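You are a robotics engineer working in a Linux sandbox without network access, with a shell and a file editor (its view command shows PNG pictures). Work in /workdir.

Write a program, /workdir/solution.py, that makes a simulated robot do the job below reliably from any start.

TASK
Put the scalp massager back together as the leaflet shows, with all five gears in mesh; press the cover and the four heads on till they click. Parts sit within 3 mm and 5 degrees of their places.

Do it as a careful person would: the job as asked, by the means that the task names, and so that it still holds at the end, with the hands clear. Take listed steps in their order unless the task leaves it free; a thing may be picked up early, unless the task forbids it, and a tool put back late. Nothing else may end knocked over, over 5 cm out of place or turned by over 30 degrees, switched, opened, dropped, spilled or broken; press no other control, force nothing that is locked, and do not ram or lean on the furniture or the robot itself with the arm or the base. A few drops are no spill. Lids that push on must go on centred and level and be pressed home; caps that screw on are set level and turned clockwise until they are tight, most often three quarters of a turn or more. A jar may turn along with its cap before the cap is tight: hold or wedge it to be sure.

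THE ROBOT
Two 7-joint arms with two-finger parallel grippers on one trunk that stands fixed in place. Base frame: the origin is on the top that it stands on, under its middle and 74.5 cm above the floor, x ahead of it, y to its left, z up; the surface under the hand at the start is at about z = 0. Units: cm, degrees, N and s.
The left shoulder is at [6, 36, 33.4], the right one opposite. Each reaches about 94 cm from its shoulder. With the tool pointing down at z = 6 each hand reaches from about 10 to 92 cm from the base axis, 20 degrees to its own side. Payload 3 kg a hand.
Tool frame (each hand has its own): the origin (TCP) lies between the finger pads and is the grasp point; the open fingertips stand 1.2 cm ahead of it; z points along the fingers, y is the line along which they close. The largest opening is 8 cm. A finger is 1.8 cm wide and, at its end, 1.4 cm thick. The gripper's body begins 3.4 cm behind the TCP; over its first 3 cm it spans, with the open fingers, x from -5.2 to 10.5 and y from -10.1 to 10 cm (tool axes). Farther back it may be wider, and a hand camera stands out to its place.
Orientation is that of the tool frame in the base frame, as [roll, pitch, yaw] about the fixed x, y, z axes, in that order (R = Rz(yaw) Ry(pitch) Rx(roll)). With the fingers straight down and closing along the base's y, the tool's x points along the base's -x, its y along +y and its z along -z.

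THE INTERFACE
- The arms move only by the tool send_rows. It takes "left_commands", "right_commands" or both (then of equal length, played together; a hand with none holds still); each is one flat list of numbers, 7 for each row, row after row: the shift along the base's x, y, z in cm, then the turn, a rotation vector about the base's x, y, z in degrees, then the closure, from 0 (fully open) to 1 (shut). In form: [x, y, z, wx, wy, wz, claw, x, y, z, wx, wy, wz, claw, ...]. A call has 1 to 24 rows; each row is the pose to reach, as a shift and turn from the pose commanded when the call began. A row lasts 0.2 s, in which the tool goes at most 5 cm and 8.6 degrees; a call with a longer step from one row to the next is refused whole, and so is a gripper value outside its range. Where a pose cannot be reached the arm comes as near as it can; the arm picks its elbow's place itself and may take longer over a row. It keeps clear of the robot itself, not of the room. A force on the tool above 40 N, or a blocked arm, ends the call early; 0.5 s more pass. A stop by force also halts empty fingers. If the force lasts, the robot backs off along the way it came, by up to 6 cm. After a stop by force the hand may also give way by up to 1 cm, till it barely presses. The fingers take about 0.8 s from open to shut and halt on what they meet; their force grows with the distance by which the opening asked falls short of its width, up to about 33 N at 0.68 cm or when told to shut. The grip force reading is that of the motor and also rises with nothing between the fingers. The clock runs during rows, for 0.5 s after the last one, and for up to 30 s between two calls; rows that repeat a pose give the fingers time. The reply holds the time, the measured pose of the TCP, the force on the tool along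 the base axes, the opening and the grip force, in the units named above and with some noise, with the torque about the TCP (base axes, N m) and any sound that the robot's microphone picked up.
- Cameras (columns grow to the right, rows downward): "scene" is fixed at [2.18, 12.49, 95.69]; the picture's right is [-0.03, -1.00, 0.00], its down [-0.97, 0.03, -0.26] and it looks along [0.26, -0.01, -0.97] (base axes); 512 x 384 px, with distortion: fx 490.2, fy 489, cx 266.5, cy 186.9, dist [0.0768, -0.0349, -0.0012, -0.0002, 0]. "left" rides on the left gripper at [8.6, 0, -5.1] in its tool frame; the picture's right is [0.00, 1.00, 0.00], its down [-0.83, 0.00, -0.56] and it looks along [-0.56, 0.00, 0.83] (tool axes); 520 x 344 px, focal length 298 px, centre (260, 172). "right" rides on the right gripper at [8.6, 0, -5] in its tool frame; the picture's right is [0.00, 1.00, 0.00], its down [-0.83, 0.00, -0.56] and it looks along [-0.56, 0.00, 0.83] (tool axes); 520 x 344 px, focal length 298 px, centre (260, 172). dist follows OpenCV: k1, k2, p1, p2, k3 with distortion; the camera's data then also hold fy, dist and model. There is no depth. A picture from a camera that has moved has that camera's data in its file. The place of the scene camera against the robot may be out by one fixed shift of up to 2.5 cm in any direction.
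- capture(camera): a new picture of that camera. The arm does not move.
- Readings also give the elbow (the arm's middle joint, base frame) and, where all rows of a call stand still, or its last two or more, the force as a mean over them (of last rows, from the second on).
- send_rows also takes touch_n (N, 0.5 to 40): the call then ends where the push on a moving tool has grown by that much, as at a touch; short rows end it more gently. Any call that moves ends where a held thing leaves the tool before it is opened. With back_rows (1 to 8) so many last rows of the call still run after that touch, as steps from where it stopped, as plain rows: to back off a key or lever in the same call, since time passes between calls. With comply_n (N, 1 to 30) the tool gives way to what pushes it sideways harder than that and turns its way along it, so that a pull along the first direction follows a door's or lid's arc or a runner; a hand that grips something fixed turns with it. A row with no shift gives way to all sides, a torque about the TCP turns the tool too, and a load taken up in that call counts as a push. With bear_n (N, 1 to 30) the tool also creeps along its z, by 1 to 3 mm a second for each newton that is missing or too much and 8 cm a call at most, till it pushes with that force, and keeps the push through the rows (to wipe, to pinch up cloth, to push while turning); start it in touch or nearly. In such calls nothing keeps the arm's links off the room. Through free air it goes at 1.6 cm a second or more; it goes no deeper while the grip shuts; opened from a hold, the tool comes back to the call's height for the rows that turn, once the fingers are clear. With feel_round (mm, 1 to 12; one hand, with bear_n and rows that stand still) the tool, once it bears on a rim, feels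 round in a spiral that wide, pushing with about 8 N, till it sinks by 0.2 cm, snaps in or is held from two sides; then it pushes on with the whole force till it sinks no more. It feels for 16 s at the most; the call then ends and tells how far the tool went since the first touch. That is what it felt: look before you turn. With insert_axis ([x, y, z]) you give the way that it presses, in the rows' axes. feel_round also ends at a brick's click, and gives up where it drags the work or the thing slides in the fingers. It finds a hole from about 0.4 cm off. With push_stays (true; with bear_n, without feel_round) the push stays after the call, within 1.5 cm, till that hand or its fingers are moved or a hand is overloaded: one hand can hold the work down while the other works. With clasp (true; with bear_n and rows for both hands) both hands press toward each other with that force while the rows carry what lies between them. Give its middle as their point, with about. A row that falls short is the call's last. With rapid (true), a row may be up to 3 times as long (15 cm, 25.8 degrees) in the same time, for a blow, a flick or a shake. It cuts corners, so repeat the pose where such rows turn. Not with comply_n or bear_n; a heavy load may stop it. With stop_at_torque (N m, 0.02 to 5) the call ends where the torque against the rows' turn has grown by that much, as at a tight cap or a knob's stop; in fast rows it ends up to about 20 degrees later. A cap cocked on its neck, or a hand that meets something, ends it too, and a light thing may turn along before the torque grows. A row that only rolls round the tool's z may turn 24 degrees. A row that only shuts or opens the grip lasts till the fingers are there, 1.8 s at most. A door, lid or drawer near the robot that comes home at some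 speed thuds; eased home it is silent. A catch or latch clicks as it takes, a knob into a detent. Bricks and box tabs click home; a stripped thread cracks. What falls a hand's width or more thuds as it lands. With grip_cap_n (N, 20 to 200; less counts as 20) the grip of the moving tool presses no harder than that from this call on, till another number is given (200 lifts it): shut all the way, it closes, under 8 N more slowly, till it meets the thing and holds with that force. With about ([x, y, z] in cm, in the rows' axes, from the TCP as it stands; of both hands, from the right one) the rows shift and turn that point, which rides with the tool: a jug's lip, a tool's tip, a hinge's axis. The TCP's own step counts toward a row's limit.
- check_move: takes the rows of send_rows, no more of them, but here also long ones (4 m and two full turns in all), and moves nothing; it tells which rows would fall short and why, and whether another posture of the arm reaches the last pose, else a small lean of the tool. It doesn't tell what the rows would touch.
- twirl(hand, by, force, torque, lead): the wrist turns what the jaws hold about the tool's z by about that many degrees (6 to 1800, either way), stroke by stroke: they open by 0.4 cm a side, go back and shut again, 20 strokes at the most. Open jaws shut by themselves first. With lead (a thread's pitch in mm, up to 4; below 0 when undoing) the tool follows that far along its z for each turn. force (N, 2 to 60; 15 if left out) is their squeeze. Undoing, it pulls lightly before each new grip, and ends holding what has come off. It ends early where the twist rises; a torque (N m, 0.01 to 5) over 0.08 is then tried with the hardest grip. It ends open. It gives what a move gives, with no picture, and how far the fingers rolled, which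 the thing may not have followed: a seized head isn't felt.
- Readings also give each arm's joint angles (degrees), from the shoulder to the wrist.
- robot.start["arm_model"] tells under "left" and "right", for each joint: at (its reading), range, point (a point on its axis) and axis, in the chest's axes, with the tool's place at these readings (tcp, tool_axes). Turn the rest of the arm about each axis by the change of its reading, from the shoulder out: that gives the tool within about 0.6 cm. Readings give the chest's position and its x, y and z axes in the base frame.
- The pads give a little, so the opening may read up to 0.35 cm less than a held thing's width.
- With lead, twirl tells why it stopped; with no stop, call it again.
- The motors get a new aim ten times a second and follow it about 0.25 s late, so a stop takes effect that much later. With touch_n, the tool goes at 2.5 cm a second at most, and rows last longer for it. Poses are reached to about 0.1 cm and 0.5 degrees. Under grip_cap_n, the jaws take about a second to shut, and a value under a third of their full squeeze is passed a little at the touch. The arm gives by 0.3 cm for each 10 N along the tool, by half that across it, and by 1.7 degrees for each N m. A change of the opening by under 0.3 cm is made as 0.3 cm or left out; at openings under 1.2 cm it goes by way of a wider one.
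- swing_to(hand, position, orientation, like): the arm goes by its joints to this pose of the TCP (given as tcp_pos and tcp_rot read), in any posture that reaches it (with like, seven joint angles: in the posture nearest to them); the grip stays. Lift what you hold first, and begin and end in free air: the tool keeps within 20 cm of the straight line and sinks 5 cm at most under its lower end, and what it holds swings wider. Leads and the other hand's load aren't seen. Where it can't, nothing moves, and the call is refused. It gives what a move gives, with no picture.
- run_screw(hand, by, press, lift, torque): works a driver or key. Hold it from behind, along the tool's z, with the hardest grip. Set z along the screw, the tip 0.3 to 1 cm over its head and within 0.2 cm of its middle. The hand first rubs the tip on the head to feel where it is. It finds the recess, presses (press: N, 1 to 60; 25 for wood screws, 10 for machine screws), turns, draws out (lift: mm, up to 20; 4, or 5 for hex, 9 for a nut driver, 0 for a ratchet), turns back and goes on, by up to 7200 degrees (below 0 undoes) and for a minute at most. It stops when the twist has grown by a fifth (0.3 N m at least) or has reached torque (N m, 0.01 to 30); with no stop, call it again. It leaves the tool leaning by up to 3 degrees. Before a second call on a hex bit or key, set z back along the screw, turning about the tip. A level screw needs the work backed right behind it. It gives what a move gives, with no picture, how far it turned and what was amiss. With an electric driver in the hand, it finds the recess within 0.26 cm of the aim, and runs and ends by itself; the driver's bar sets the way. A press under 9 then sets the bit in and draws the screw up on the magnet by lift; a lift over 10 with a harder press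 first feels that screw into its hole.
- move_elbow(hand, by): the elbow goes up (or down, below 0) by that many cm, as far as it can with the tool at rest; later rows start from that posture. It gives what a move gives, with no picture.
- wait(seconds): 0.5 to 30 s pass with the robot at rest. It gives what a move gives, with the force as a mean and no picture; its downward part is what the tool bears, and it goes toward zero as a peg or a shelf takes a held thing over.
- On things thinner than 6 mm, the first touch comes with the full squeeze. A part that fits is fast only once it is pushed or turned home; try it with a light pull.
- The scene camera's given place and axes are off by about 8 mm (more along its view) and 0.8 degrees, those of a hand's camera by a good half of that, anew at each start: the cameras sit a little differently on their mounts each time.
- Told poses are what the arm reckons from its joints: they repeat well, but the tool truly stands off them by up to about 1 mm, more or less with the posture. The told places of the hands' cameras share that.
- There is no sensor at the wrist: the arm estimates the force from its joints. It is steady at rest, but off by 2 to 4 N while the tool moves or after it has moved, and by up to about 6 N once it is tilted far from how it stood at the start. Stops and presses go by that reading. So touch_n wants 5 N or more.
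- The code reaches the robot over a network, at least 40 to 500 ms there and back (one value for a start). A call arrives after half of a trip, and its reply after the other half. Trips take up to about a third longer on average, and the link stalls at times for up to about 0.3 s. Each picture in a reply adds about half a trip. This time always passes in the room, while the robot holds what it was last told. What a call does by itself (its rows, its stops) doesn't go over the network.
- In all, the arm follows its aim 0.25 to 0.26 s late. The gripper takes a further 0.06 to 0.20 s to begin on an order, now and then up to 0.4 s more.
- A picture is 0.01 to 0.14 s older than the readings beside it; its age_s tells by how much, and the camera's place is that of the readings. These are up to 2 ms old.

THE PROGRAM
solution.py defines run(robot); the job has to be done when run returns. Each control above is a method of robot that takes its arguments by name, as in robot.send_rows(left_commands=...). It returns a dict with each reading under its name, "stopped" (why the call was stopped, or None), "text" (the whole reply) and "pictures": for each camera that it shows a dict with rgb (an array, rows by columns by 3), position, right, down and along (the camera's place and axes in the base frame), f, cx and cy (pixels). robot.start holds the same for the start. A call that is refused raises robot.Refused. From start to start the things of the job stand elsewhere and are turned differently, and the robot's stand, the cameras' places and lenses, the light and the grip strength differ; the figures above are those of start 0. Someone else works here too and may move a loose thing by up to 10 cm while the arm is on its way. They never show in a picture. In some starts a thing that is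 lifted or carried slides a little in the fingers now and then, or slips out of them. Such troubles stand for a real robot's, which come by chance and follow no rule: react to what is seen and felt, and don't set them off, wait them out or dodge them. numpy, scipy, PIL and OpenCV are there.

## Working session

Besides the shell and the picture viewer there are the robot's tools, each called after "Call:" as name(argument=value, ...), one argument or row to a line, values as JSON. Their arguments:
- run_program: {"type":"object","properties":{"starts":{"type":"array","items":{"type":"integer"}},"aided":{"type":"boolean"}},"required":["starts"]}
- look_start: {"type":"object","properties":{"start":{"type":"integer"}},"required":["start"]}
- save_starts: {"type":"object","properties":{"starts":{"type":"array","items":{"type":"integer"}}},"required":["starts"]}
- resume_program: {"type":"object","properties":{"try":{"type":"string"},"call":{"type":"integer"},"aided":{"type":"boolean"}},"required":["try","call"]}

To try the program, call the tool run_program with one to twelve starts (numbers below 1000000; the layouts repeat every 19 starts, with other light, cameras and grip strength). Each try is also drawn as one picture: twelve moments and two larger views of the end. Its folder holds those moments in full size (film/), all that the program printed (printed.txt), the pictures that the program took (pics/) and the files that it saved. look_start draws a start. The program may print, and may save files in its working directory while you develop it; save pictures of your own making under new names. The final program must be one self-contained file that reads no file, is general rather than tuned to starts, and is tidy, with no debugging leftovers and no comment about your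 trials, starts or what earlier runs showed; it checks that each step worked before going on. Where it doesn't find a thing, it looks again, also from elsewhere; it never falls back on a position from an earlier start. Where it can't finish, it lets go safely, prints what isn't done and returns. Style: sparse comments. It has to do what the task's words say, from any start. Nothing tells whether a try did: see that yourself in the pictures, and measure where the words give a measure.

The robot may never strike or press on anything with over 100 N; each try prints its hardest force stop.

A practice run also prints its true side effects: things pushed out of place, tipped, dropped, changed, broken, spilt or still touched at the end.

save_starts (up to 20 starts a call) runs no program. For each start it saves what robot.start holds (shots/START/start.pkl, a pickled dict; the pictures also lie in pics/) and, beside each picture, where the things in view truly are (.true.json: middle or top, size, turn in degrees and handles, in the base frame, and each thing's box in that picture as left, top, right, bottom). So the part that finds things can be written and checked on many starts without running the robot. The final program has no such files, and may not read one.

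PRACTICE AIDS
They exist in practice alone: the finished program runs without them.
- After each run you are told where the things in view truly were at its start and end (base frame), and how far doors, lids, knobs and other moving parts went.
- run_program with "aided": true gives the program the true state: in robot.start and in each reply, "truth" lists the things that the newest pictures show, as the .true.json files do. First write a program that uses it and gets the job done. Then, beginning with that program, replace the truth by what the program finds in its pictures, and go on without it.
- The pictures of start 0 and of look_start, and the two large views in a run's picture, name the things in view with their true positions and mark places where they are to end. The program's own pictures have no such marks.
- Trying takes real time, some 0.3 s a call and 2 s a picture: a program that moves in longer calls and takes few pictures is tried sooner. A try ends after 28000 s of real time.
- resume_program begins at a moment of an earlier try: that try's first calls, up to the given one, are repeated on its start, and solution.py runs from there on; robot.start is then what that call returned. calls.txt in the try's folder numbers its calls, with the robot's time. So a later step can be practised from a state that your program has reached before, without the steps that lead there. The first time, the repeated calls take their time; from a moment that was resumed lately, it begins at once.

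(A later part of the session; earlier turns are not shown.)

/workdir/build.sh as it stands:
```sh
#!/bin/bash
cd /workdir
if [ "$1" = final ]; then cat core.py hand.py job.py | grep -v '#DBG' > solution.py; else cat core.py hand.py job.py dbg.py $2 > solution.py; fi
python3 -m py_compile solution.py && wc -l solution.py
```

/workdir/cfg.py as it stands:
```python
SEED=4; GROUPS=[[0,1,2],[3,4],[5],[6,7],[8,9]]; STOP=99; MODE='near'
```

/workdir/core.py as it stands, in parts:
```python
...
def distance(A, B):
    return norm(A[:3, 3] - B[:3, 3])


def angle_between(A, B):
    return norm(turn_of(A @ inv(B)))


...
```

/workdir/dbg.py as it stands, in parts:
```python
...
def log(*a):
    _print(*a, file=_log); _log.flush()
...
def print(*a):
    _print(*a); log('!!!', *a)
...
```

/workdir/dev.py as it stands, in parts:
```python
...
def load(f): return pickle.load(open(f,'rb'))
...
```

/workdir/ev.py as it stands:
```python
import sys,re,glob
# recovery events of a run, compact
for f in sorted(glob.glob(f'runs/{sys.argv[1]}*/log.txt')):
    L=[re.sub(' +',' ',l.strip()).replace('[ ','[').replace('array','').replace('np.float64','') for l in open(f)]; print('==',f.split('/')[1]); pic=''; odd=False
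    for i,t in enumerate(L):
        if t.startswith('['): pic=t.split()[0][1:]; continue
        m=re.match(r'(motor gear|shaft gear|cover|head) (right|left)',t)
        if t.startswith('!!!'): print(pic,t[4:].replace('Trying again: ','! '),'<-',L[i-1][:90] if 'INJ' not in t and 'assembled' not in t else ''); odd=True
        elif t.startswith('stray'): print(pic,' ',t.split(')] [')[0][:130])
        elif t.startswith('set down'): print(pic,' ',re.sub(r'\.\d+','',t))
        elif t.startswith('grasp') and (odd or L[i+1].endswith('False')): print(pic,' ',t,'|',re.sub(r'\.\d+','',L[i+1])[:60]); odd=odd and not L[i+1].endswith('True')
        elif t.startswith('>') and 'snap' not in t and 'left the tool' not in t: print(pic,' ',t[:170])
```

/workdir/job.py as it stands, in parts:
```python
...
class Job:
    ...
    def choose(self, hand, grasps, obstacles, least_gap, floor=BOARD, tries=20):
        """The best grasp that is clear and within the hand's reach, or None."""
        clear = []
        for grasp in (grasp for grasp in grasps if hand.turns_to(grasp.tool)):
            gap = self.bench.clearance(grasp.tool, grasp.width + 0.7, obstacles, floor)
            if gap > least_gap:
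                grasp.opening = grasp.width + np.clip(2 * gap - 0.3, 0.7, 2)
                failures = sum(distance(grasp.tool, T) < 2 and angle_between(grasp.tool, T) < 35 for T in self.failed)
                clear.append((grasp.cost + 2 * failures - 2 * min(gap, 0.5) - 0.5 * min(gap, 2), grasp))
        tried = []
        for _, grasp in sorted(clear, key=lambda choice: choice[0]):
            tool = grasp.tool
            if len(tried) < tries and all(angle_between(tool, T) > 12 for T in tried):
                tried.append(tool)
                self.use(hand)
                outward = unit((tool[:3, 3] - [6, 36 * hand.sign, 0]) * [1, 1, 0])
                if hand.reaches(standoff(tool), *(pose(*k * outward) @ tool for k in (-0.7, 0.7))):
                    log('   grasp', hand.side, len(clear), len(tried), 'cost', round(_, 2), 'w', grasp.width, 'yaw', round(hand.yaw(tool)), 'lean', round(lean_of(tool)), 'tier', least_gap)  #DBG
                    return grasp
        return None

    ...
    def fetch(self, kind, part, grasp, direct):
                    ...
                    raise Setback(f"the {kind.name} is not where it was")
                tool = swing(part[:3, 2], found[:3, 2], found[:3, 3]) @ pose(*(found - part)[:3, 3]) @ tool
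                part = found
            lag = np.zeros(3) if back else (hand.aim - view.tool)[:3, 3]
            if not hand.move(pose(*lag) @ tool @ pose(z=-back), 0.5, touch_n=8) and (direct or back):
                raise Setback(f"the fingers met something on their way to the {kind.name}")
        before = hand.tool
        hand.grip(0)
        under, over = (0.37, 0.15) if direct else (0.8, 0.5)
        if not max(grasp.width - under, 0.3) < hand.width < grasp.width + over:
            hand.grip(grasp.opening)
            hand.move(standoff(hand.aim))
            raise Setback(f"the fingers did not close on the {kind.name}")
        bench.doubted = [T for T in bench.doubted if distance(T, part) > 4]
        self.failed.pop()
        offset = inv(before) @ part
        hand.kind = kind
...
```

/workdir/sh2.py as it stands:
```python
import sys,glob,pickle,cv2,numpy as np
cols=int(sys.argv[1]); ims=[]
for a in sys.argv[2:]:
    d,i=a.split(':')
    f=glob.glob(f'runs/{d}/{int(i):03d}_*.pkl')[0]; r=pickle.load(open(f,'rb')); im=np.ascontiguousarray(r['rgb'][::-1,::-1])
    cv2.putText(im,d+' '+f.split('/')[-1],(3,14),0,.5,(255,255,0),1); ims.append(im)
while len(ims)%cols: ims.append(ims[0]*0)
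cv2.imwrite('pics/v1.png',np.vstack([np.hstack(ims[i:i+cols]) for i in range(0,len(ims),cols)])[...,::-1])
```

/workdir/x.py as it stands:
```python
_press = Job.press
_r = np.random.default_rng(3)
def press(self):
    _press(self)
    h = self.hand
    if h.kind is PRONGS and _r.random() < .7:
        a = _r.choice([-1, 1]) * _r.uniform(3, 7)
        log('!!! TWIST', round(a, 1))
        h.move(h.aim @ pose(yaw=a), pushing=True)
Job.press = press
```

```bash
cd /workdir && for d in runs/036*; do echo $d; grep "TWIST" $d/log.txt | tr '\n' ' '; echo; awk '/inspect.*cover/{n++} n>=2' $d/log.txt | grep -v "^  \[" | cut -c1-110; done
```

```text
runs/036_start110
!!! TWIST -6.2 !!! TWIST -3.4 !!! TWIST 3.6 
   inspect [-0.04 -0.    0.03  0.05 -0.1   0.01] 0.89 cover 0
   inspect [-0.02  0.01 -0.06 -0.02 -0.05  6.49] 0.66 head 0
   inspect [-0.07  0.01 -0.05  0.02 -0.27  2.61] 0.67 head 1
   inspect [-0.05 -0.01 -0.06  0.17 -0.19 -2.99] 0.63 head 2
   inspect [-0.01 -0.03 -0.04 -1.52 -1.21 -0.63] 0.6 head 3
   housing [31.86 15.03  0.95  0.    0.    0.36] 0.83
   straighten 0 6.5 2.5 [0.5 0.  1.2]
   housing [31.93 15.01  0.95  0.    0.    0.03] 0.76
   straighten 1 2.6 2.52 [0.1 0.1 1.7]
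   housing [31.88 14.98  0.95  0.    0.    0.77] 0.85
   straighten 2 -3.0 2.52 [0.1 2.8 2. ]
   housing [31.87 15.02  0.95  0.    0.    0.76] 0.91
   housing [31.91 14.94  0.95  0.    0.    0.54] 0.87
   housing [31.96 15.02  0.95  0.    0.    0.46] 0.89
   inspect [-0.04 -0.01  0.03 -0.13 -0.03 -0.02] 0.89 cover 0
   inspect [-0.04 -0.   -0.07 -0.06 -0.18  0.33] 0.67 head 0
   inspect [-0.04 -0.02 -0.05  0.14 -0.35 -0.47] 0.66 head 1
   inspect [-0.04 -0.07 -0.06  0.24 -0.11 -0.28] 0.64 head 2
   inspect [-0.01 -0.04 -0.05 -1.24 -0.84 -0.39] 0.6 head 3
!!! The massager is assembled.
runs/036_start111
!!! TWIST -6.2 !!! TWIST -3.4 !!! TWIST 3.6 
   inspect [ 0.01 -0.02  0.07  0.09 -0.21  0.09] 0.87 cover 0
   inspect [-0.01 -0.05  0.01 -0.02  0.48  5.46] 0.64 head 0
   inspect [ 0.05 -0.01  0.01 -0.11 -0.25  4.45] 0.62 head 1
   inspect [-0.01 -0.05 -0.01 -0.85  0.72 -3.21] 0.59 head 2
   inspect [ 0.03 -0.03 -0.01  0.74  0.03 -0.58] 0.57 head 3
   housing [32.47 14.56  0.95  0.    0.    2.01] 0.79
   straighten 0 5.5 2.5 [ 0.  -1.  -0.6]
   housing [32.56 14.53  0.95  0.    0.    2.  ] 0.72
   straighten 1 4.5 2.53 [-0.5 -1.1  0.6]
   housing [32.47 14.59  0.95  0.    0.    2.09] 0.81
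   straighten 2 -3.2 2.53 [ 0.5  0.7 -0.1]
   housing [32.47 14.6   0.95  0.    0.    1.94] 0.86
   housing [32.53 14.6   0.95  0.    0.    1.38] 0.82
   housing [32.51 14.63  0.95  0.    0.    1.75] 0.9
   inspect [ 0.   -0.02  0.07 -0.02  0.11  0.05] 0.86 cover 0
   inspect [ 0.   -0.07 -0.02  0.04  0.2   0.37] 0.63 head 0
   inspect [ 0.01 -0.    0.    0.22 -0.33  0.97] 0.62 head 1
   inspect [-0.01 -0.06 -0.01 -1.13 -0.08 -0.28] 0.58 head 2
   inspect [ 0.02 -0.05 -0.02  0.8   0.32 -0.25] 0.57 head 3
!!! The massager is assembled.
```

```bash
cd /workdir && cp job.py job_v28.py && cp core.py core_v28.py && sed -i 's/^SEED *= *4/SEED=7/' cfg.py && cat cfg.py && cat cfg.py inj.py > x.py && ./build.sh dev x.py
```

```text
SEED=7; GROUPS=[[0,1,2],[3,4],[5],[6,7],[8,9]]; STOP=99; MODE='near'
1539 solution.py
```

Call:
run_program(
  starts=[112,113,114,115,116],
)

```text
start 112: the program ran to its end; ended at 1635 s after 755 calls; force stops 0; side effects: none; picture: runs/037_start112/film.png
truly, at the start (base frame, cm): scalp massager middle [32.9, 14.4, 3.6], turned -90.0 degrees; motor gear middle [26.9, 25.9, 1.7], turned -83.0 degrees; shaft gear middle [34.9, 26.9, 2.7], turned -90.0 degrees; shaft gear middle [34.9, 34.4, 2.7], turned -79.0 degrees; shaft gear middle [42.4, 26.9, 2.7], turned -68.0 degrees; shaft gear middle [42.4, 34.4, 2.7], turned -57.0 degrees; gear cover middle [43.5, -1.6, 1.8], turned -86.0 degrees; massage head middle [26.0, 1.9, 2.3], turned -90.0 degrees; massage head middle [26.0, -5.1, 2.3], turned -70.0 degrees; massage head middle [33.0, 1.9, 2.3], turned -50.0 degrees; massage head middle [33.0, -5.1, 2.3], turned -30.0 degrees; leaflet middle [61.8, 14.5, 14.2], turned -90.0 degrees; work board middle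 [45.4, 14.4, 0.5], turned -90.0 degrees
truly, at the end (base frame, cm): scalp massager middle [33.1, 14.6, 3.6], turned -91.0 degrees; gear cover middle [33.1, 14.6, 7.2], turned -90.0 degrees; massage head middle [30.8, 16.9, 8.4], turned 89.0 degrees; massage head middle [35.4, 12.3, 8.4], turned -91.0 degrees; massage head middle [35.5, 16.9, 8.4], turned -91.0 degrees; massage head middle [30.8, 12.3, 8.4], turned -1.0 degrees; work board middle [45.4, 14.5, 0.5], turned -90.0 degrees; leaflet middle [61.8, 14.5, 14.2], turned -90.0 degrees
Trying again: INJECTED motor gear 0 at 0.0.
Trying again: the shaft gear is not where it was.
Trying again: INJECTED shaft gear 4 at 4.4.
Trying again: the cover slipped out of the fingers.
Trying again: INJECTED head 7 at 7.4.
Trying again: INJECTED head 8 at 0.5.
Trying again: the fingers did not close on the head.
Trying again: the fingers did not close on the head.
Trying again: the fingers did not close on the head.
Trying again: the fingers did not close on the head.
The massager is assembled.

start 113: the program ran to its end; ended at 959 s after 568 calls; force stops 0; side effects: none; picture: runs/037_start113/film.png
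truly, at the start (base frame, cm): scalp massager middle [28.8, 14.4, 3.6], turned -88.0 degrees; motor gear middle [22.3, 25.6, 1.7], turned -81.0 degrees; shaft gear middle [30.3, 26.9, 2.7], turned -88.0 degrees; shaft gear middle [30.0, 34.4, 2.7], turned -77.0 degrees; shaft gear middle [37.8, 27.2, 2.7], turned -66.0 degrees; shaft gear middle [37.5, 34.7, 2.7], turned -55.0 degrees; gear cover middle [39.9, -1.2, 1.8], turned -84.0 degrees; massage head middle [22.3, 1.6, 2.3], turned -88.0 degrees; massage head middle [22.5, -5.4, 2.3], turned -68.0 degrees; massage head middle [29.3, 1.9, 2.3], turned -48.0 degrees; massage head middle [29.5, -5.1, 2.3], turned -28.0 degrees; leaflet middle [57.6, 15.5, 14.2], turned -88.0 degrees; work board middle [41.3, 14.9, 0.5], turned -88.0 degrees
truly, at the end (base frame, cm): scalp massager middle [28.8, 14.5, 3.6], turned -88.0 degrees; gear cover middle [28.8, 14.5, 7.2], turned -88.0 degrees; massage head middle [26.5, 16.7, 8.4], turned -178.0 degrees; massage head middle [31.2, 12.3, 8.4], turned -88.0 degrees; massage head middle [31.1, 16.9, 8.4], turned -88.0 degrees; massage head middle [26.6, 12.2, 8.4], turned 92.0 degrees; work board middle [41.3, 14.9, 0.5], turned -88.0 degrees; leaflet middle [57.6, 15.5, 14.2], turned -88.0 degrees
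Trying again: INJECTED shaft gear 2 at 1.3.
Trying again: INJECTED shaft gear 3 at 8.4.
Trying again: the shaft gear slipped out of the fingers.
Trying again: the shaft gear slipped out of the fingers.
Trying again: INJECTED cover 5 at 0.0.
Trying again: INJECTED head 7 at 4.3.
Trying again: INJECTED head 8 at 0.4.
The massager is assembled.

start 114: the program ran to its end; ended at 1700 s after 760 calls; force stops 0; side effects: none; picture: runs/037_start114/film.png
truly, at the start (base frame, cm): scalp massager middle [28.7, 15.2, 3.6], turned -86.0 degrees; motor gear middle [22.0, 26.3, 1.7], turned -79.0 degrees; shaft gear middle [29.9, 27.8, 2.7], turned -86.0 degrees; shaft gear middle [29.4, 35.3, 2.7], turned -75.0 degrees; shaft gear middle [37.4, 28.3, 2.7], turned -64.0 degrees; shaft gear middle [36.8, 35.8, 2.7], turned -53.0 degrees; gear cover middle [40.3, 0.0, 1.8], turned -82.0 degrees; massage head middle [22.6, 2.3, 2.3], turned -86.0 degrees; massage head middle [23.1, -4.7, 2.3], turned -66.0 degrees; massage head middle [29.6, 2.8, 2.3], turned -46.0 degrees; massage head middle [30.0, -4.2, 2.3], turned -26.0 degrees; leaflet middle [57.5, 17.2, 14.2], turned -86.0 degrees; work board middle [41.2, 16.1, 0.5], turned -86.0 degrees
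truly, at the end (base frame, cm): scalp massager middle [28.7, 15.4, 3.6], turned -87.0 degrees; shaft gear middle [30.8, 17.8, 6.3], turned 97.0 degrees; shaft gear middle [26.5, 13.0, 6.3], turned 95.0 degrees; shaft gear middle [26.2, 17.5, 6.3], turned -24.0 degrees; shaft gear middle [31.1, 13.2, 6.3], turned -56.0 degrees; gear cover middle [28.7, 15.4, 7.2], turned 3.0 degrees; massage head middle [22.6, 2.3, 2.3], turned -86.0 degrees; massage head middle [23.1, -4.7, 2.3], turned -66.0 degrees; massage head middle [41.0, 11.9, 2.2], turned -55.0 degrees; massage head middle [30.0, -4.2, 2.3], turned -26.0 degrees; work board middle [41.2, 16.1, 0.5], turned -86.0 degrees; leaflet middle [57.5, 17.2, 14.2], turned -86.0 degrees
Trying again: INJECTED shaft gear 1 at 2.2.
Trying again: INJECTED shaft gear 3 at 5.2.
Trying again: INJECTED cover 5 at 7.8.
Trying again: INJECTED head 6 at 1.0.
Trying again: the fingers did not close on the head.
Trying again: the fingers did not close on the head.
Trying again: the fingers did not close on the head.
Trying again: the fingers did not close on the head.
Trying again: the fingers did not close on the head.
Trying again: the fingers did not close on the head.
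Trying again: the fingers did not close on the head.
Trying again: the fingers did not close on the head.
Trying again: the fingers did not close on the head.
Not in place: head, head, head, head

start 115: the program ran to its end; ended at 1200 s after 632 calls; force stops 0; side effects: none; picture: runs/037_start115/film.png
truly, at the start (base frame, cm): scalp massager middle [35.2, 14.4, 3.6], turned -91.0 degrees; motor gear middle [29.4, 26.0, 1.7], turned -84.0 degrees; shaft gear middle [37.4, 26.9, 2.7], turned -91.0 degrees; shaft gear middle [37.5, 34.4, 2.7], turned -80.0 degrees; shaft gear middle [44.9, 26.8, 2.7], turned -69.0 degrees; shaft gear middle [45.0, 34.3, 2.7], turned -58.0 degrees; gear cover middle [45.5, -1.7, 1.8], turned -87.0 degrees; massage head middle [28.0, 2.0, 2.3], turned -91.0 degrees; massage head middle [27.9, -5.0, 2.3], turned -71.0 degrees; massage head middle [35.0, 1.9, 2.3], turned -51.0 degrees; massage head middle [34.9, -5.1, 2.3], turned -31.0 degrees; leaflet middle [64.1, 14.0, 14.2], turned -91.0 degrees; work board middle [47.7, 14.2, 0.5], turned -91.0 degrees
truly, at the end (base frame, cm): scalp massager middle [35.4, 14.8, 3.6], turned -90.0 degrees; motor gear middle [35.4, 14.8, 5.3], turned 76.0 degrees; shaft gear middle [37.7, 17.1, 6.3], turned -91.0 degrees; shaft gear middle [33.1, 12.5, 6.3], turned 148.0 degrees; shaft gear middle [33.1, 17.1, 6.3], turned -31.0 degrees; shaft gear middle [37.7, 12.5, 6.3], turned -63.0 degrees; gear cover middle [35.4, 14.8, 7.2], turned -90.0 degrees; massage head middle [37.7, 17.1, 8.4], turned -90.0 degrees; massage head middle [37.7, 12.5, 8.4], turned -91.0 degrees; massage head middle [33.1, 17.1, 8.4], turned -180.0 degrees; massage head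 middle [33.1, 12.5, 8.4], turned -90.0 degrees; work board middle [47.7, 14.3, 0.5], turned -91.0 degrees
Trying again: INJECTED shaft gear 2 at 0.0.
Trying again: INJECTED shaft gear 3 at 0.4.
Trying again: INJECTED cover 5 at 8.7.
Trying again: INJECTED head 6 at 2.7.
Trying again: INJECTED head 8 at 5.0.
Trying again: the head is not where it was.
The massager is assembled.

start 116: the program ran to its end; ended at 844 s after 497 calls; force stops 0; side effects: none; picture: runs/037_start116/film.png
truly, at the start (base frame, cm): scalp massager middle [34.6, 14.9, 3.6], turned -90.0 degrees; motor gear middle [28.6, 26.4, 1.7], turned -83.0 degrees; shaft gear middle [36.6, 27.4, 2.7], turned -90.0 degrees; shaft gear middle [36.5, 34.9, 2.7], turned -79.0 degrees; shaft gear middle [44.1, 27.5, 2.7], turned -68.0 degrees; shaft gear middle [44.0, 35.0, 2.7], turned -57.0 degrees; gear cover middle [45.2, -1.0, 1.8], turned -86.0 degrees; massage head middle [27.7, 2.4, 2.3], turned -90.0 degrees; massage head middle [27.7, -4.6, 2.3], turned -70.0 degrees; massage head middle [34.7, 2.4, 2.3], turned -50.0 degrees; massage head middle [34.7, -4.6, 2.3], turned -30.0 degrees; leaflet middle [63.5, 15.1, 14.2], turned -90.0 degrees; work board middle [47.1, 15.0, 0.5], turned -90.0 degrees
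truly, at the end (base frame, cm): scalp massager middle [34.7, 15.1, 3.6], turned -89.0 degrees; shaft gear middle [37.1, 12.8, 6.3], turned 151.0 degrees; gear cover middle [34.7, 15.1, 7.2], turned -89.0 degrees; massage head middle [32.4, 17.3, 8.4], turned -90.0 degrees; massage head middle [37.1, 12.8, 8.4], turned -90.0 degrees; massage head middle [37.0, 17.4, 8.4], turned -89.0 degrees; massage head middle [32.4, 12.7, 8.4], turned -1.0 degrees; work board middle [47.1, 15.0, 0.5], turned -90.0 degrees
Trying again: INJECTED motor gear 0 at 0.0.
Trying again: INJECTED shaft gear 4 at 0.1.
Trying again: the cover slipped out of the fingers.
Trying again: INJECTED head 7 at 2.5.
Trying again: INJECTED head 8 at 8.4.
The massager is assembled.
```

```bash
cd /workdir && python3 ev.py 037_start114 | tail -n 36 | cut -c1-200; python3 ev.py 037_start112 | tail -n 24 | cut -c1-200; grep -A8 "^head right" runs/037_start114/log.txt | grep "found\|>\|head right" | tail -n 12 | cut -c1-150
```

```text
52   set down [27 32 1. 0. -0. -160] tilt 0 lean 24 yaw 0 w 0
56   grasp right 35 1 cost -1.96 w 1.3 yaw 52 lean 0 tier 0.08 | shaft gear right [28 31 0 0. -0. 10] True
74 ! INJECTED cover 5 at 7.8. <- 
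80   stray cover [(([33.4 , 8.36, 4.28, 21.8 , 35.64, -81.99]), 38, (0.76)
80   grasp right 127 1 cost -1.8 w 1.88 yaw 97 lean 7 tier 0.25 | cover right [33 8 4 21 35 -81] False
82   set down [37. 36. 1. -0. 0. 29] tilt 0 lean 36 yaw 210 w 1
86   grasp right 12 1 cost -1.95 w 1.88 yaw 30 lean 0 tier 0.08 | cover right [36 36. 0 -0. 0. 29] True
95 ! INJECTED head 6 at 1.0. <- 
101   stray head [(([40.65, 12.86, 2.07, 83.8 , -45.04, -62.42]), 89, (0.57)
101   grasp right 14 1 cost -0.58 w 2.62 yaw 22 lean 13 tier 0.08 | head right [40 12 2 83 -45 -62] False
103 ! the fingers did not close on the head. <- found [40.57 12.86 2.19 84.54 -45.83 -61.17] 0.75 moved [-0.05 0.12 0.03 0.98 0.23 0.44]
112   stray head [(([40.59, 12.85, 2.1 , 84.21, -45.71, -61.35]), 90, (0.62)
112   grasp right 12 1 cost 1.4 w 2.62 yaw 22 lean 13 tier 0.08 | head right [40 12 2 84 -45 -61] False
114 ! the fingers did not close on the head. <- found [40.58 12.87 2.16 85.01 -45.48 -60.56] 0.74 moved [0.02 0.09 0.06 0.61 0.18 0.06]
123   stray head [(([40.79, 12.35, 2.07, 96.3 , -29.17, -77.76]), 90, (0.58)
123   grasp right 10 1 cost 3.35 w 2.62 yaw 23 lean 18 tier 0.08 | head right [40 12 2 96 -29 -77] False
125 ! the fingers did not close on the head. <- found [40.77 12.37 2.17 96.1 -29.24 -77.21] 0.7 moved [-0.08 0.1 0.01 0.25 0.58 -0.5 ]
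134   stray head [(([40.8 , 12.32, 2.06, 96.44, -29.52, -77.18]), 91, (0.55)
134   grasp right 10 1 cost 5.41 w 2.62 yaw 23 lean 18 tier 0.08 | head right [40 12 2 96 -29 -77] False
136 ! the fingers did not close on the head. <- found [40.77 12.3 2.17 96.32 -29.51 -77.16] 0.7 moved [-0.07 0.12 0.05 0.06 0.21 -0.94]
145   stray head [(([40.79, 12.36, 2.11, 96.84, -29.3 , -76.13]), 91, (0.55)
145   grasp right 11 1 cost 7.44 w 2.62 yaw 24 lean 17 tier 0.08 | head right [40 12 2 96 -29 -76] False
147 ! the fingers did not close on the head. <- found [40.78 12.33 2.17 96.24 -29.25 -76.96] 0.68 moved [-0.03 0.08 -0.01 -0. 0.05 -0.28]
156   stray head [(([40.79, 12.33, 2.1 , 96.65, -29.11, -76.25]), 91, (0.55)
156   grasp right 11 1 cost 9.43 w 2.62 yaw 24 lean 17 tier 0.08 | head right [40 12 2 96 -29 -76] False
158 ! the fingers did not close on the head. <- found [40.77 12.33 2.21 96.14 -28.76 -76.84] 0.7 moved [-0.1 0.11 0.04 -0.07 0.6 -1.35]
167   stray head [(([40.77, 12.33, 2.06, 96.45, -27.71, -75.87]), 90, (0.55)
167   grasp right 10 1 cost 11.44 w 2.62 yaw 25 lean 18 tier 0.08 | head right [40 12 2 96 -27 -75] False
169 ! the fingers did not close on the head. <- found [40.77 12.32 2.18 96.39 -27.53 -75.84] 0.69 moved [-0.08 0.12 0.01 0.36 0.56 -0.39]
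178   stray head [(([40.84, 12.26, 2.13, 96.35, -28.38, -75.1 ]), 91, (0.61)
178   grasp right 2 1 cost 13.54 w 2.62 yaw 24 lean 13 tier 0.25 | head right [40 12 2 96 -28 -75 ] False
180 ! the fingers did not close on the head. <- found [40.81 12.3 2.16 96.38 -27.38 -75.54] 0.72 moved [-0.02 0.05 0.07 -0.69 -0.05 1.27]
189   stray head [(([41.56, 12.12, 2.06, 103.2 , -8.43, -91.47]), 89, (0.57)
189   grasp right 5 1 cost 15.54 w 2.62 yaw 25 lean 5 tier 0.25 | head right [41 12 2 103 -8 -91] False
191 ! the fingers did not close on the head. <- found [41.54 12.13 2.18 105.1 -7.95 -90.97] 0.71 moved [-0.1 0.07 0.06 0.68 0.49 -0.62]
191 Not in place: head, head, head, head <- !!! Trying again: the fingers did not close on the head.
92 ! INJECTED head 7 at 7.4. <- 
98   grasp right 163 1 cost -1.39 w 2.62 yaw 229 lean 36 tier 0.25 | head right [27 8 0 -0. -0. -1] False
100   set down [31 29 1 -0. -0. 129] tilt 0 lean 36 yaw 0 w 2
101   grasp right 4 1 cost -0.34 w 2.62 yaw 181 lean 0 tier 0.08 | head right [31 30 0 0. -0. 38] True
111 ! INJECTED head 8 at 0.5. <- 
117   stray head [(([31.41, 12.39, 6.48, -7.86, -7.6 , -10.28]), 11, (0.1)
120   stray head [(([30.07, 1.64, 2.12, 84.25, 40.14, -47.17]), 90, (0.57)
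120   grasp right 25 1 cost -1.52 w 2.62 yaw 85 lean 8 tier 0.25 | head right [30 1 2 84 40 -47] False
122 ! the fingers did not close on the head. <- found [30.07 1.62 2.2 84.28 41.08 -47.16] 0.76 moved [-0.08 0.05 0.1 -0.71 0.05 -1.06]
131   stray head [(([29.86, 1.7 , 2.07, 83.31, 40.18, -48.08]), 89, (0.54)
131   grasp right 22 1 cost 0.48 w 2.62 yaw 85 lean 8 tier 0.25 | head right [29 1 2 83 40 -48] False
133 ! the fingers did not close on the head. <- found [29.82 1.68 2.19 84.35 40.75 -47.43] 0.77 moved [-0.07 0.04 0.03 0.23 0.85 -0.18]
142   stray head [(([29.61, 1.97, 2.11, 84.41, 40.33, -47.32]), 90, (0.54)
142   grasp right 22 1 cost 2.48 w 2.62 yaw 85 lean 8 tier 0.25 | head right [29 1 2 84 40 -47] False
144 ! the fingers did not close on the head. <- found [29.58 1.91 2.2 84.47 40.91 -47.46] 0.74 moved [-0.07 0.04 0.1 -0.14 -0.03 -0.52]
153   stray head [(([29.33, 2.25, 2.11, 83.81, 40.78, -46.87]), 90, (0.55)
153   grasp right 23 1 cost 4.48 w 2.62 yaw 86 lean 8 tier 0.25 | head right [29 2 2 83 40 -46] False
155 ! the fingers did not close on the head. <- found [29.31 2.19 2.2 84.1 41.42 -46.76] 0.74 moved [-0.06 0.05 0.09 0.09 0.23 -0.26]
164   stray head [(([29.15, 2.25, 2.03, 83.03, 40.06, -47.31]), 89, (0.56)
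164   grasp right 19 1 cost 6.47 w 2.62 yaw 85 lean 8 tier 0.25 | head right [29 2 2 83 40 -47] False
166   grasp right 21 1 cost -1.53 w 2.62 yaw 90 lean 6 tier 0.6 | set down [32 -0 1 41 19 -47] tilt 44 lean 40 yaw 90 w 1
166   set down [32 -0 1 41 19 -47] tilt 44 lean 40 yaw 90 w 1
172   grasp right 5 1 cost -1.93 w 2.62 yaw 77 lean 0 tier 0.08 | head right [32 -0 0 0. -0. 32] True
189 The massager is assembled. <- 
head right [ 40.79  12.33   2.1   96.65 -29.11 -76.25] False
   found [ 40.82  12.32   2.06  95.22 -30.2  -76.4 ] 0.68 moved [ 0.04 -0.03 -0.03 -0.43 -1.    1.07]
   found [ 40.77  12.33   2.21  96.14 -28.76 -76.84] 0.7 moved [-0.1   0.11  0.04 -0.07  0.6  -1.35]
head right [ 40.77  12.33   2.06  96.45 -27.71 -75.87] False
   found [ 40.78  12.32   2.03  95.59 -27.9  -76.08] 0.65 moved [ 0.03 -0.02 -0.   -0.51 -0.5   0.35]
   found [ 40.77  12.32   2.18  96.39 -27.53 -75.84] 0.69 moved [-0.08  0.12  0.01  0.36  0.56 -0.39]
head right [ 40.84  12.26   2.13  96.35 -28.38 -75.1 ] False
   found [ 40.88  12.34   2.11  97.53 -26.86 -76.4 ] 0.7 moved [-0.04 -0.05 -0.07  0.23  0.17 -2.02]
   found [ 40.81  12.3    2.16  96.38 -27.38 -75.54] 0.72 moved [-0.02  0.05  0.07 -0.69 -0.05  1.27]
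head right [ 41.56  12.12   2.06 103.2   -8.43 -91.47] False
   found [ 41.6   12.16   2.06 103.99  -8.17 -90.86] 0.68 moved [-0.01 -0.02 -0.05  0.21  0.77 -0.1 ]
   found [ 41.54  12.13   2.18 105.1   -7.95 -90.97] 0.71 moved [-0.1   0.07  0.06  0.68  0.49 -0.62]
```

```bash
cd /workdir && python3 sh2.py 2 037_start114:102 037_start114:103 037_start112:121 037_start112:122; grep -B3 -A12 "\[102 fetch" runs/037_start114/log.txt | cut -c1-160; python3 - <<'E'
import pickle,glob,numpy as np
np.set_printoptions(precision=2,suppress=True)
for f in ('runs/037_start114/103_fetch.pkl','runs/037_start112/122_fetch.pkl','runs/037_start112/166_fetch.pkl'):
    r=pickle.load(open(f,'rb')); print(r['tool'],r['w'])
E
```

```text
   stray head [(array([ 40.65,  12.86,   2.07,  83.8 , -45.04, -62.42]), 89, np.float64(0.57))] [(np.float64(0.57), 13), (np.float64(0.56), 13), (np.float64(0.5
   grasp right 14 1 cost -0.58 w 2.62 yaw 22 lean 13 tier 0.08
head right [ 40.65  12.86   2.07  83.8  -45.04 -62.42] False
  [102 fetch t=840.5]
   found [ 40.61  12.84   2.06  83.84 -45.07 -61.94] 0.72 moved [ 0.01 -0.01  0.05  0.08  0.29  0.29]
  [103 fetch t=845.8]
   found [ 40.57  12.86   2.19  84.54 -45.83 -61.17] 0.75 moved [-0.05  0.12  0.03  0.98  0.23  0.44]
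!!! Trying again: the fingers did not close on the head.
  [104 lookouts t=860.1]
   find_housing [28.75 15.37  0.95 -0.   -0.    2.83] 0.98
   housing [28.75 15.37  0.95 -0.   -0.    2.88] 0.88
      part head [30.1 -4.2] 0.63 1 True
      part head [23.1 -4.7] 0.61 1 True
      part head [22.7  2.3] 0.49 1 True
      part head [39.5 12.7] 0.25 1 False
survey [28.75 15.37  0.95 -0.   -0.    2.88] leaflet [48.26 16.59  0.95  0.    0.    4.01] [('h', 30.1, -4.2), ('h', 23.1, -4.7), ('h', 22.7, 2.3)]
[[-0.9  -0.38 -0.22 40.51]
 [-0.37  0.93 -0.05 12.64]
 [ 0.23  0.04 -0.97  5.39]
 [ 0.    0.    0.    1.  ]] 4.48
[[-0.1  -0.99 -0.09 30.42]
 [-0.99  0.09  0.12  0.44]
 [-0.11  0.1  -0.99  5.48]
 [ 0.    0.    0.    1.  ]] 4.6
[[-0.09 -0.99 -0.09 29.46]
 [-0.99  0.08  0.1   1.09]
 [-0.1   0.1  -0.99  5.45]
 [ 0.    0.    0.    1.  ]] 4.6
```

View /workdir/pics/v1.png

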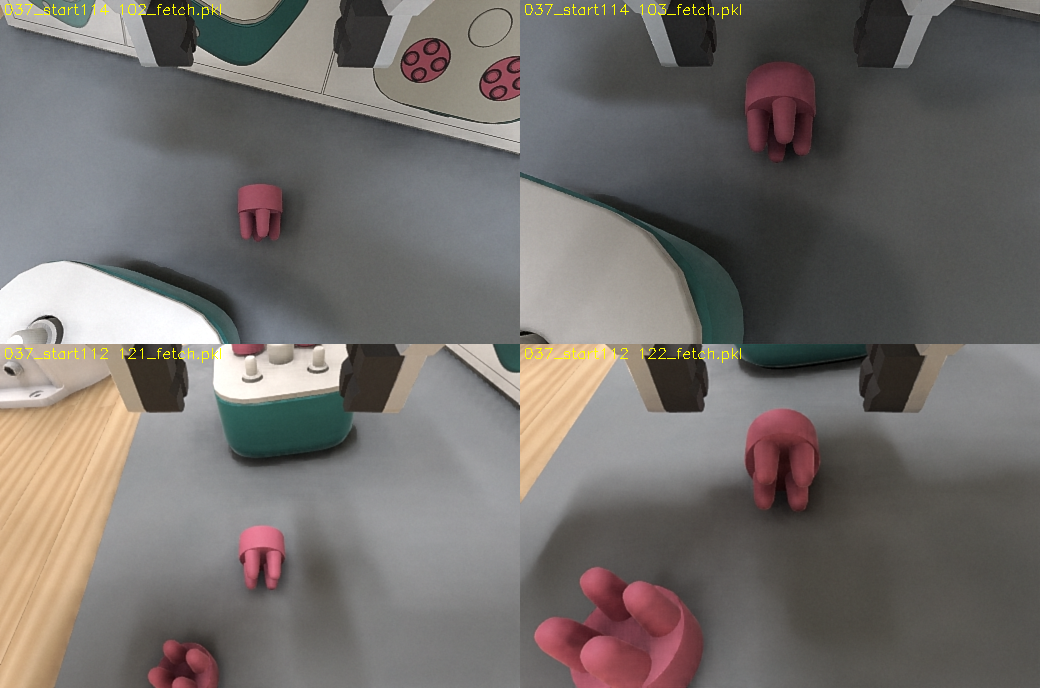

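```bash
cd /workdir && awk '$2>843 && $2<856' runs/037_start114/calls.txt; grep -h "set down" runs/03[017]*/log.txt runs/02[5-9]*/log.txt | awk '{print $NF}' | sort -n | tr '\n' ' '; cat > solution.py <<'E'
def run(robot):
    s = robot.start
    print({k: s[k] for k in ('right_tcp_pos', 'right_tcp_rot', 'right_gripper_width', 'right_grasp_force', 'right_contact_force')})
    robot.capture(camera='right')
    r = robot.send_rows(right_commands=[v for k in (1, 2, 3, 4, 4) for v in (0, 0, k, 0, 0, 0, 1)])
    print(r['right_gripper_width'], r['stopped'])
    robot.capture(camera='right')
E
```

```text
416 845.8 s send_rows
417 846.1 s capture
418 848.8 s send_rows
419 850.7 s send_rows
420 852.5 s send_rows
421 854.5 s send_rows
422 855.0 s check_move
423 855.4 s check_move
0.33 0.63 0.64 0.64 0.65 0.66 0.66 0.67 0.67 0.67 0.68 0.68 0.68 0.68 0.68 1.12 1.14 1.15 1.16 1.17 1.17 1.17 1.17 1.17 1.17 1.17 1.18 1.18 1.18 1.19 1.2 1.21 1.28 1.28 1.3 1.3 1.3 1.68 1.7 1.72 1.72 1.74 1.74 1.74 1.74 1.75 1.76 1.76 1.83 1.84 1.85 1.85 1.87 1.88 1.89 1.9 2.16 2.25 2.41 2.44 2.46 2.48 2.49 2.5 2.5 2.5 2.51 2.51 2.52 2.53 3.05 3.4 3.43 3.43 3.43 3.45 3.46 3.48 3.51 3.52 3.53 
```

Call:
resume_program(
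  try="037_start114",
  call=419,
)

```text
start 114: the program ran to its end; ended at 854 s after 3 calls; force stops 0; side effects: ms head2 is still touched; picture: runs/038_start114/film.png
truly, at the start (base frame, cm): scalp massager middle [28.7, 15.2, 3.6], turned -86.0 degrees; motor gear middle [22.0, 26.3, 1.7], turned -79.0 degrees; shaft gear middle [29.9, 27.8, 2.7], turned -86.0 degrees; shaft gear middle [29.4, 35.3, 2.7], turned -75.0 degrees; shaft gear middle [37.4, 28.3, 2.7], turned -64.0 degrees; shaft gear middle [36.8, 35.8, 2.7], turned -53.0 degrees; gear cover middle [40.3, 0.0, 1.8], turned -82.0 degrees; massage head middle [22.6, 2.3, 2.3], turned -86.0 degrees; massage head middle [23.1, -4.7, 2.3], turned -66.0 degrees; massage head middle [29.6, 2.8, 2.3], turned -46.0 degrees; massage head middle [30.0, -4.2, 2.3], turned -26.0 degrees; leaflet middle [57.5, 17.2, 14.2], turned -86.0 degrees; work board middle [41.2, 16.1, 0.5], turned -86.0 degrees
truly, at the end (base frame, cm): scalp massager middle [28.7, 15.4, 3.6], turned -87.0 degrees; shaft gear middle [30.8, 17.8, 6.3], turned 97.0 degrees; shaft gear middle [26.5, 13.0, 6.3], turned 95.0 degrees; shaft gear middle [26.2, 17.5, 6.3], turned -24.0 degrees; shaft gear middle [31.1, 13.2, 6.3], turned -56.0 degrees; gear cover middle [28.7, 15.4, 7.2], turned 3.0 degrees; massage head middle [22.6, 2.3, 2.3], turned -86.0 degrees; massage head middle [23.1, -4.7, 2.3], turned -66.0 degrees; massage head middle [39.2, 12.3, 6.2], turned -68.0 degrees; massage head middle [30.0, -4.2, 2.3], turned -26.0 degrees; work board middle [41.2, 16.1, 0.5], turned -86.0 degrees; leaflet middle [57.5, 17.2, 14.2], turned -86.0 degrees
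{'right_tcp_pos': [39.95, 12.58, 3.0], 'right_tcp_rot': [178.1, -12.0, -157.4], 'right_gripper_width': 1.78, 'right_grasp_force': 42.0, 'right_contact_force': [-0.1, 3.0, -0.7]}
1.78 None
```

```bash
cd /workdir && ls runs/038_start114/pics; python3 - <<'E'
import glob,cv2,numpy as np
f=sorted(glob.glob('runs/038_start114/pics/*right.png'))[-2:]
cv2.imwrite('pics/v1.png',np.hstack([cv2.resize(cv2.imread(x)[::-1,::-1][:170,150:370],None,fx=2.3,fy=2.3,interpolation=cv2.INTER_CUBIC) for x in f]))
E
```

```text
470_right.json
470_right.png
472_right.json
472_right.png
```

View /workdir/pics/v1.png

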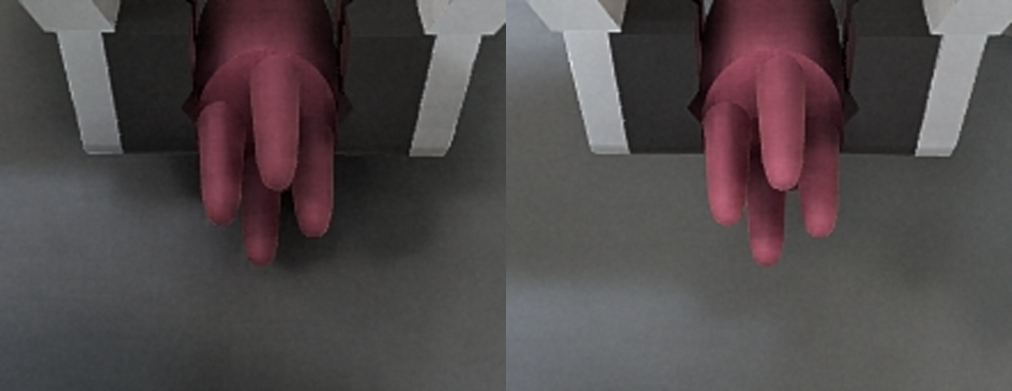

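```bash
cd /workdir && python3 - <<'E'
s=open('job.py').read()
def rep(a,b):
    global s
    assert s.count(a)==1,a
    s=s.replace(a,b)
rep('(0.37, 0.15) if direct else (0.8, 0.5)','(0.37, 0.15) if direct else (1.3, 0.5)')
rep('''            if gap > least_gap:
                grasp.opening = grasp.width + np.clip(2 * gap - 0.3, 0.7, 2)
                failures = sum(distance(grasp.tool, T) < 2 and angle_between(grasp.tool, T) < 35 for T in self.failed)
''','''            failures = sum(distance(grasp.tool, T) < 2 and angle_between(grasp.tool, T) < 35 for T in self.failed)
            if gap > least_gap and (failures < 2 or least_gap < 0):
                grasp.opening = grasp.width + np.clip(2 * gap - 0.3, 0.7, 2)
''')
rep('''        under, over =''','''        log('   grip', hand.width, 'for', grasp.width)  #DBG
        under, over =''')
open('job.py','w').write(s)
E
python3 ev.py 037_start113 | cut -c1-150 | tail -n 42; python3 ev.py 037_start115 | cut -c1-150 | tail -n 24
```

```text
== 037_start113
21 ! INJECTED shaft gear 2 at 1.3. <- 
27   stray shaft gear [(([28.81, 16.82, 6.17, 28.73, 103.57, -41.39]), 104, (0.52)
27   grasp right 2 1 cost 1.06 w 0.65 yaw 43 lean 21 tier 0.08 | shaft gear right [28 16 6 28 103 -41] False
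29   set down [38 26 2 -48 28 55] tilt 54 lean 36 yaw 180 w 0
35   grasp right 26 1 cost -1.72 w 1.3 yaw 206 lean 0 tier 0.08 | shaft gear right [37 25 0 0. -0. -8] True
44 ! INJECTED shaft gear 3 at 8.4. <- 
50   grasp right 165 1 cost -1.27 w 1.3 yaw 91 lean 24 tier 0.25 | shaft gear right [27 21 0 0. 0. 11 ] False
52   set down [25 29 1. 0. -0. -50] tilt 0 lean 24 yaw 30 w 1
52 ! the shaft gear slipped out of the fingers. <- > right 326.4 at [29.89 32.27 16.71] for [29.98 32.24 16.7 ] w 0.0 ['heard: thud', 'stoppe
56   grasp right 35 1 cost -1.83 w 1.3 yaw 24 lean 0 tier 0.08 | shaft gear right [32 33 0 0. -0. -10] True
65 ! the shaft gear slipped out of the fingers. <- > right 396.7 at [37.41 34.68 10.87] for [37.5 34.69 12.43] w 0.0 ['stopped in row 5 (righ
69   grasp right 36 1 cost -1.97 w 1.3 yaw 123 lean 0 tier 0.08 | shaft gear right [37 34 0 0. -0. -2] True
81 ! INJECTED cover 5 at 0.0. <- 
87   stray cover [(([28.75, 14.26, 6.31, 0.47, -0.46, 1.61]), 1, (0.85)
87   grasp right 85 1 cost -1.26 w 1.88 yaw 92 lean 6 tier 0.25 | cover right [28 14 6 0 -0 1] False
89   set down [37. 34. 1. 0. 0. -0] tilt 0 lean 6 yaw 90 w 1
93   grasp right 15 1 cost -2.0 w 1.88 yaw 0 lean 0 tier 0.08 | cover right [37 33 0 -0. 0. -0] True
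109 ! INJECTED head 7 at 4.3. <- 
110   grasp right 5 1 cost -1.8 w 2.62 yaw 61 lean 0 tier 0.08 | head right [21 3 0 -0. -0. 16] True
120 ! INJECTED head 8 at 0.4. <- 
126   stray head [(([27.12, 10. , 6.46, -0.08, 0.81, -162.19]), 1, (0.53)
126   grasp right 579 1 cost -1.04 w 2.35 yaw 108 lean 1 tier 0.25 | head right [27 10. 6 -0 0 -162] False
128   set down [34 30 1. -0. 0. -149] tilt 0 lean 0 yaw 120 w 2
129   grasp right 13 1 cost -1.24 w 2.62 yaw -14 lean 0 tier 0.08 | head right [33 29 0 -0. -0. 30] True
146 The massager is assembled. <- 
26   grasp right 36 1 cost -1.98 w 1.3 yaw 55 lean 0 tier 0.08 | shaft gear right [37 34 0 0. -0. 9] True
29 ! INJECTED shaft gear 3 at 0.4. <- 
35   stray shaft gear [(([32.56, 13.6 , 6.2 , -88.7 , 32.34, 87.34]), 83, (0.54)
35   grasp right 12 1 cost -0.07 w 0.65 yaw 214 lean 9 tier 0.25 | shaft gear right [32 13 6 -88 32 87] False
37   set down [45 26 2 -44 37 73] tilt 54 lean 36 yaw 180 w 0
43   grasp right 35 1 cost -1.87 w 1.3 yaw 91 lean 0 tier 0.08 | shaft gear right [44 25 0 0. -0. -15] True
65 ! INJECTED cover 5 at 8.7. <- 
71   stray cover [(([40.74, 6.15, 3.82, 29.47, 9.6 , 0.17]), 31, (0.81)
71   grasp right 221 1 cost -1.82 w 1.88 yaw 110 lean 19 tier 0.25 | cover right [40 6 3 29 9 0] False
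73   set down [41. 34. 1. 0. 0. 39] tilt 0 lean 12 yaw 150 w 1
77   grasp right 14 1 cost -1.92 w 1.88 yaw 40 lean 0 tier 0.08 | cover right [41 33 0 -0. -0. 39] True
86 ! INJECTED head 6 at 2.7. <- 
92   stray head [(([37.55, 12.66, 7.63, 48.21, -68.98, -153.87]), 57, (0.5)
92   grasp right 89 1 cost -1.08 w 2.62 yaw 132 lean 7 tier 0.25 | head right [37 12 7 48 -68 -153] False
94   set down [41 29 1 -22 31 165] tilt 26 lean 28 yaw 120 w 2
95   grasp right 5 1 cost -2.0 w 2.62 yaw 45 lean 0 tier 0.08 | head right [28 2 0 -0. -0. -0] True
112 ! INJECTED head 8 at 5.0. <- 
118   stray head [(([33.4 , 5.65, 2.06, 89.12, -9.02, 8.78]), 89, (0.57)
118   grasp right 14 1 cost -1.55 w 2.62 yaw 90 lean 23 tier 0.25 | head right [33 5 2 89 -9 8] False
120   set down [34 -1 1 25 -2 9 ] tilt 26 lean 40 yaw 90 w 1
121   grasp right 15 1 cost -1.98 w 2.62 yaw 56 lean 0 tier 0.08 | head right [34 -1 0 -0. -0. 10 ] True
123 ! the head is not where it was. <- found [35.38 -0.85 0.95 0. -0. 37.77] -0.01 moved [0.56 0.37 0. -0. 0. 27.17]
129   grasp right 1 1 cost 0.53 w 2.62 yaw 125 lean 0 tier 0.08 | head right [36 3 0 -0. 0. 5 ] True
148 The massager is assembled. <- 
```

```bash
cd /workdir && ./build.sh dev x.py
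```

```text
1540 solution.py
```

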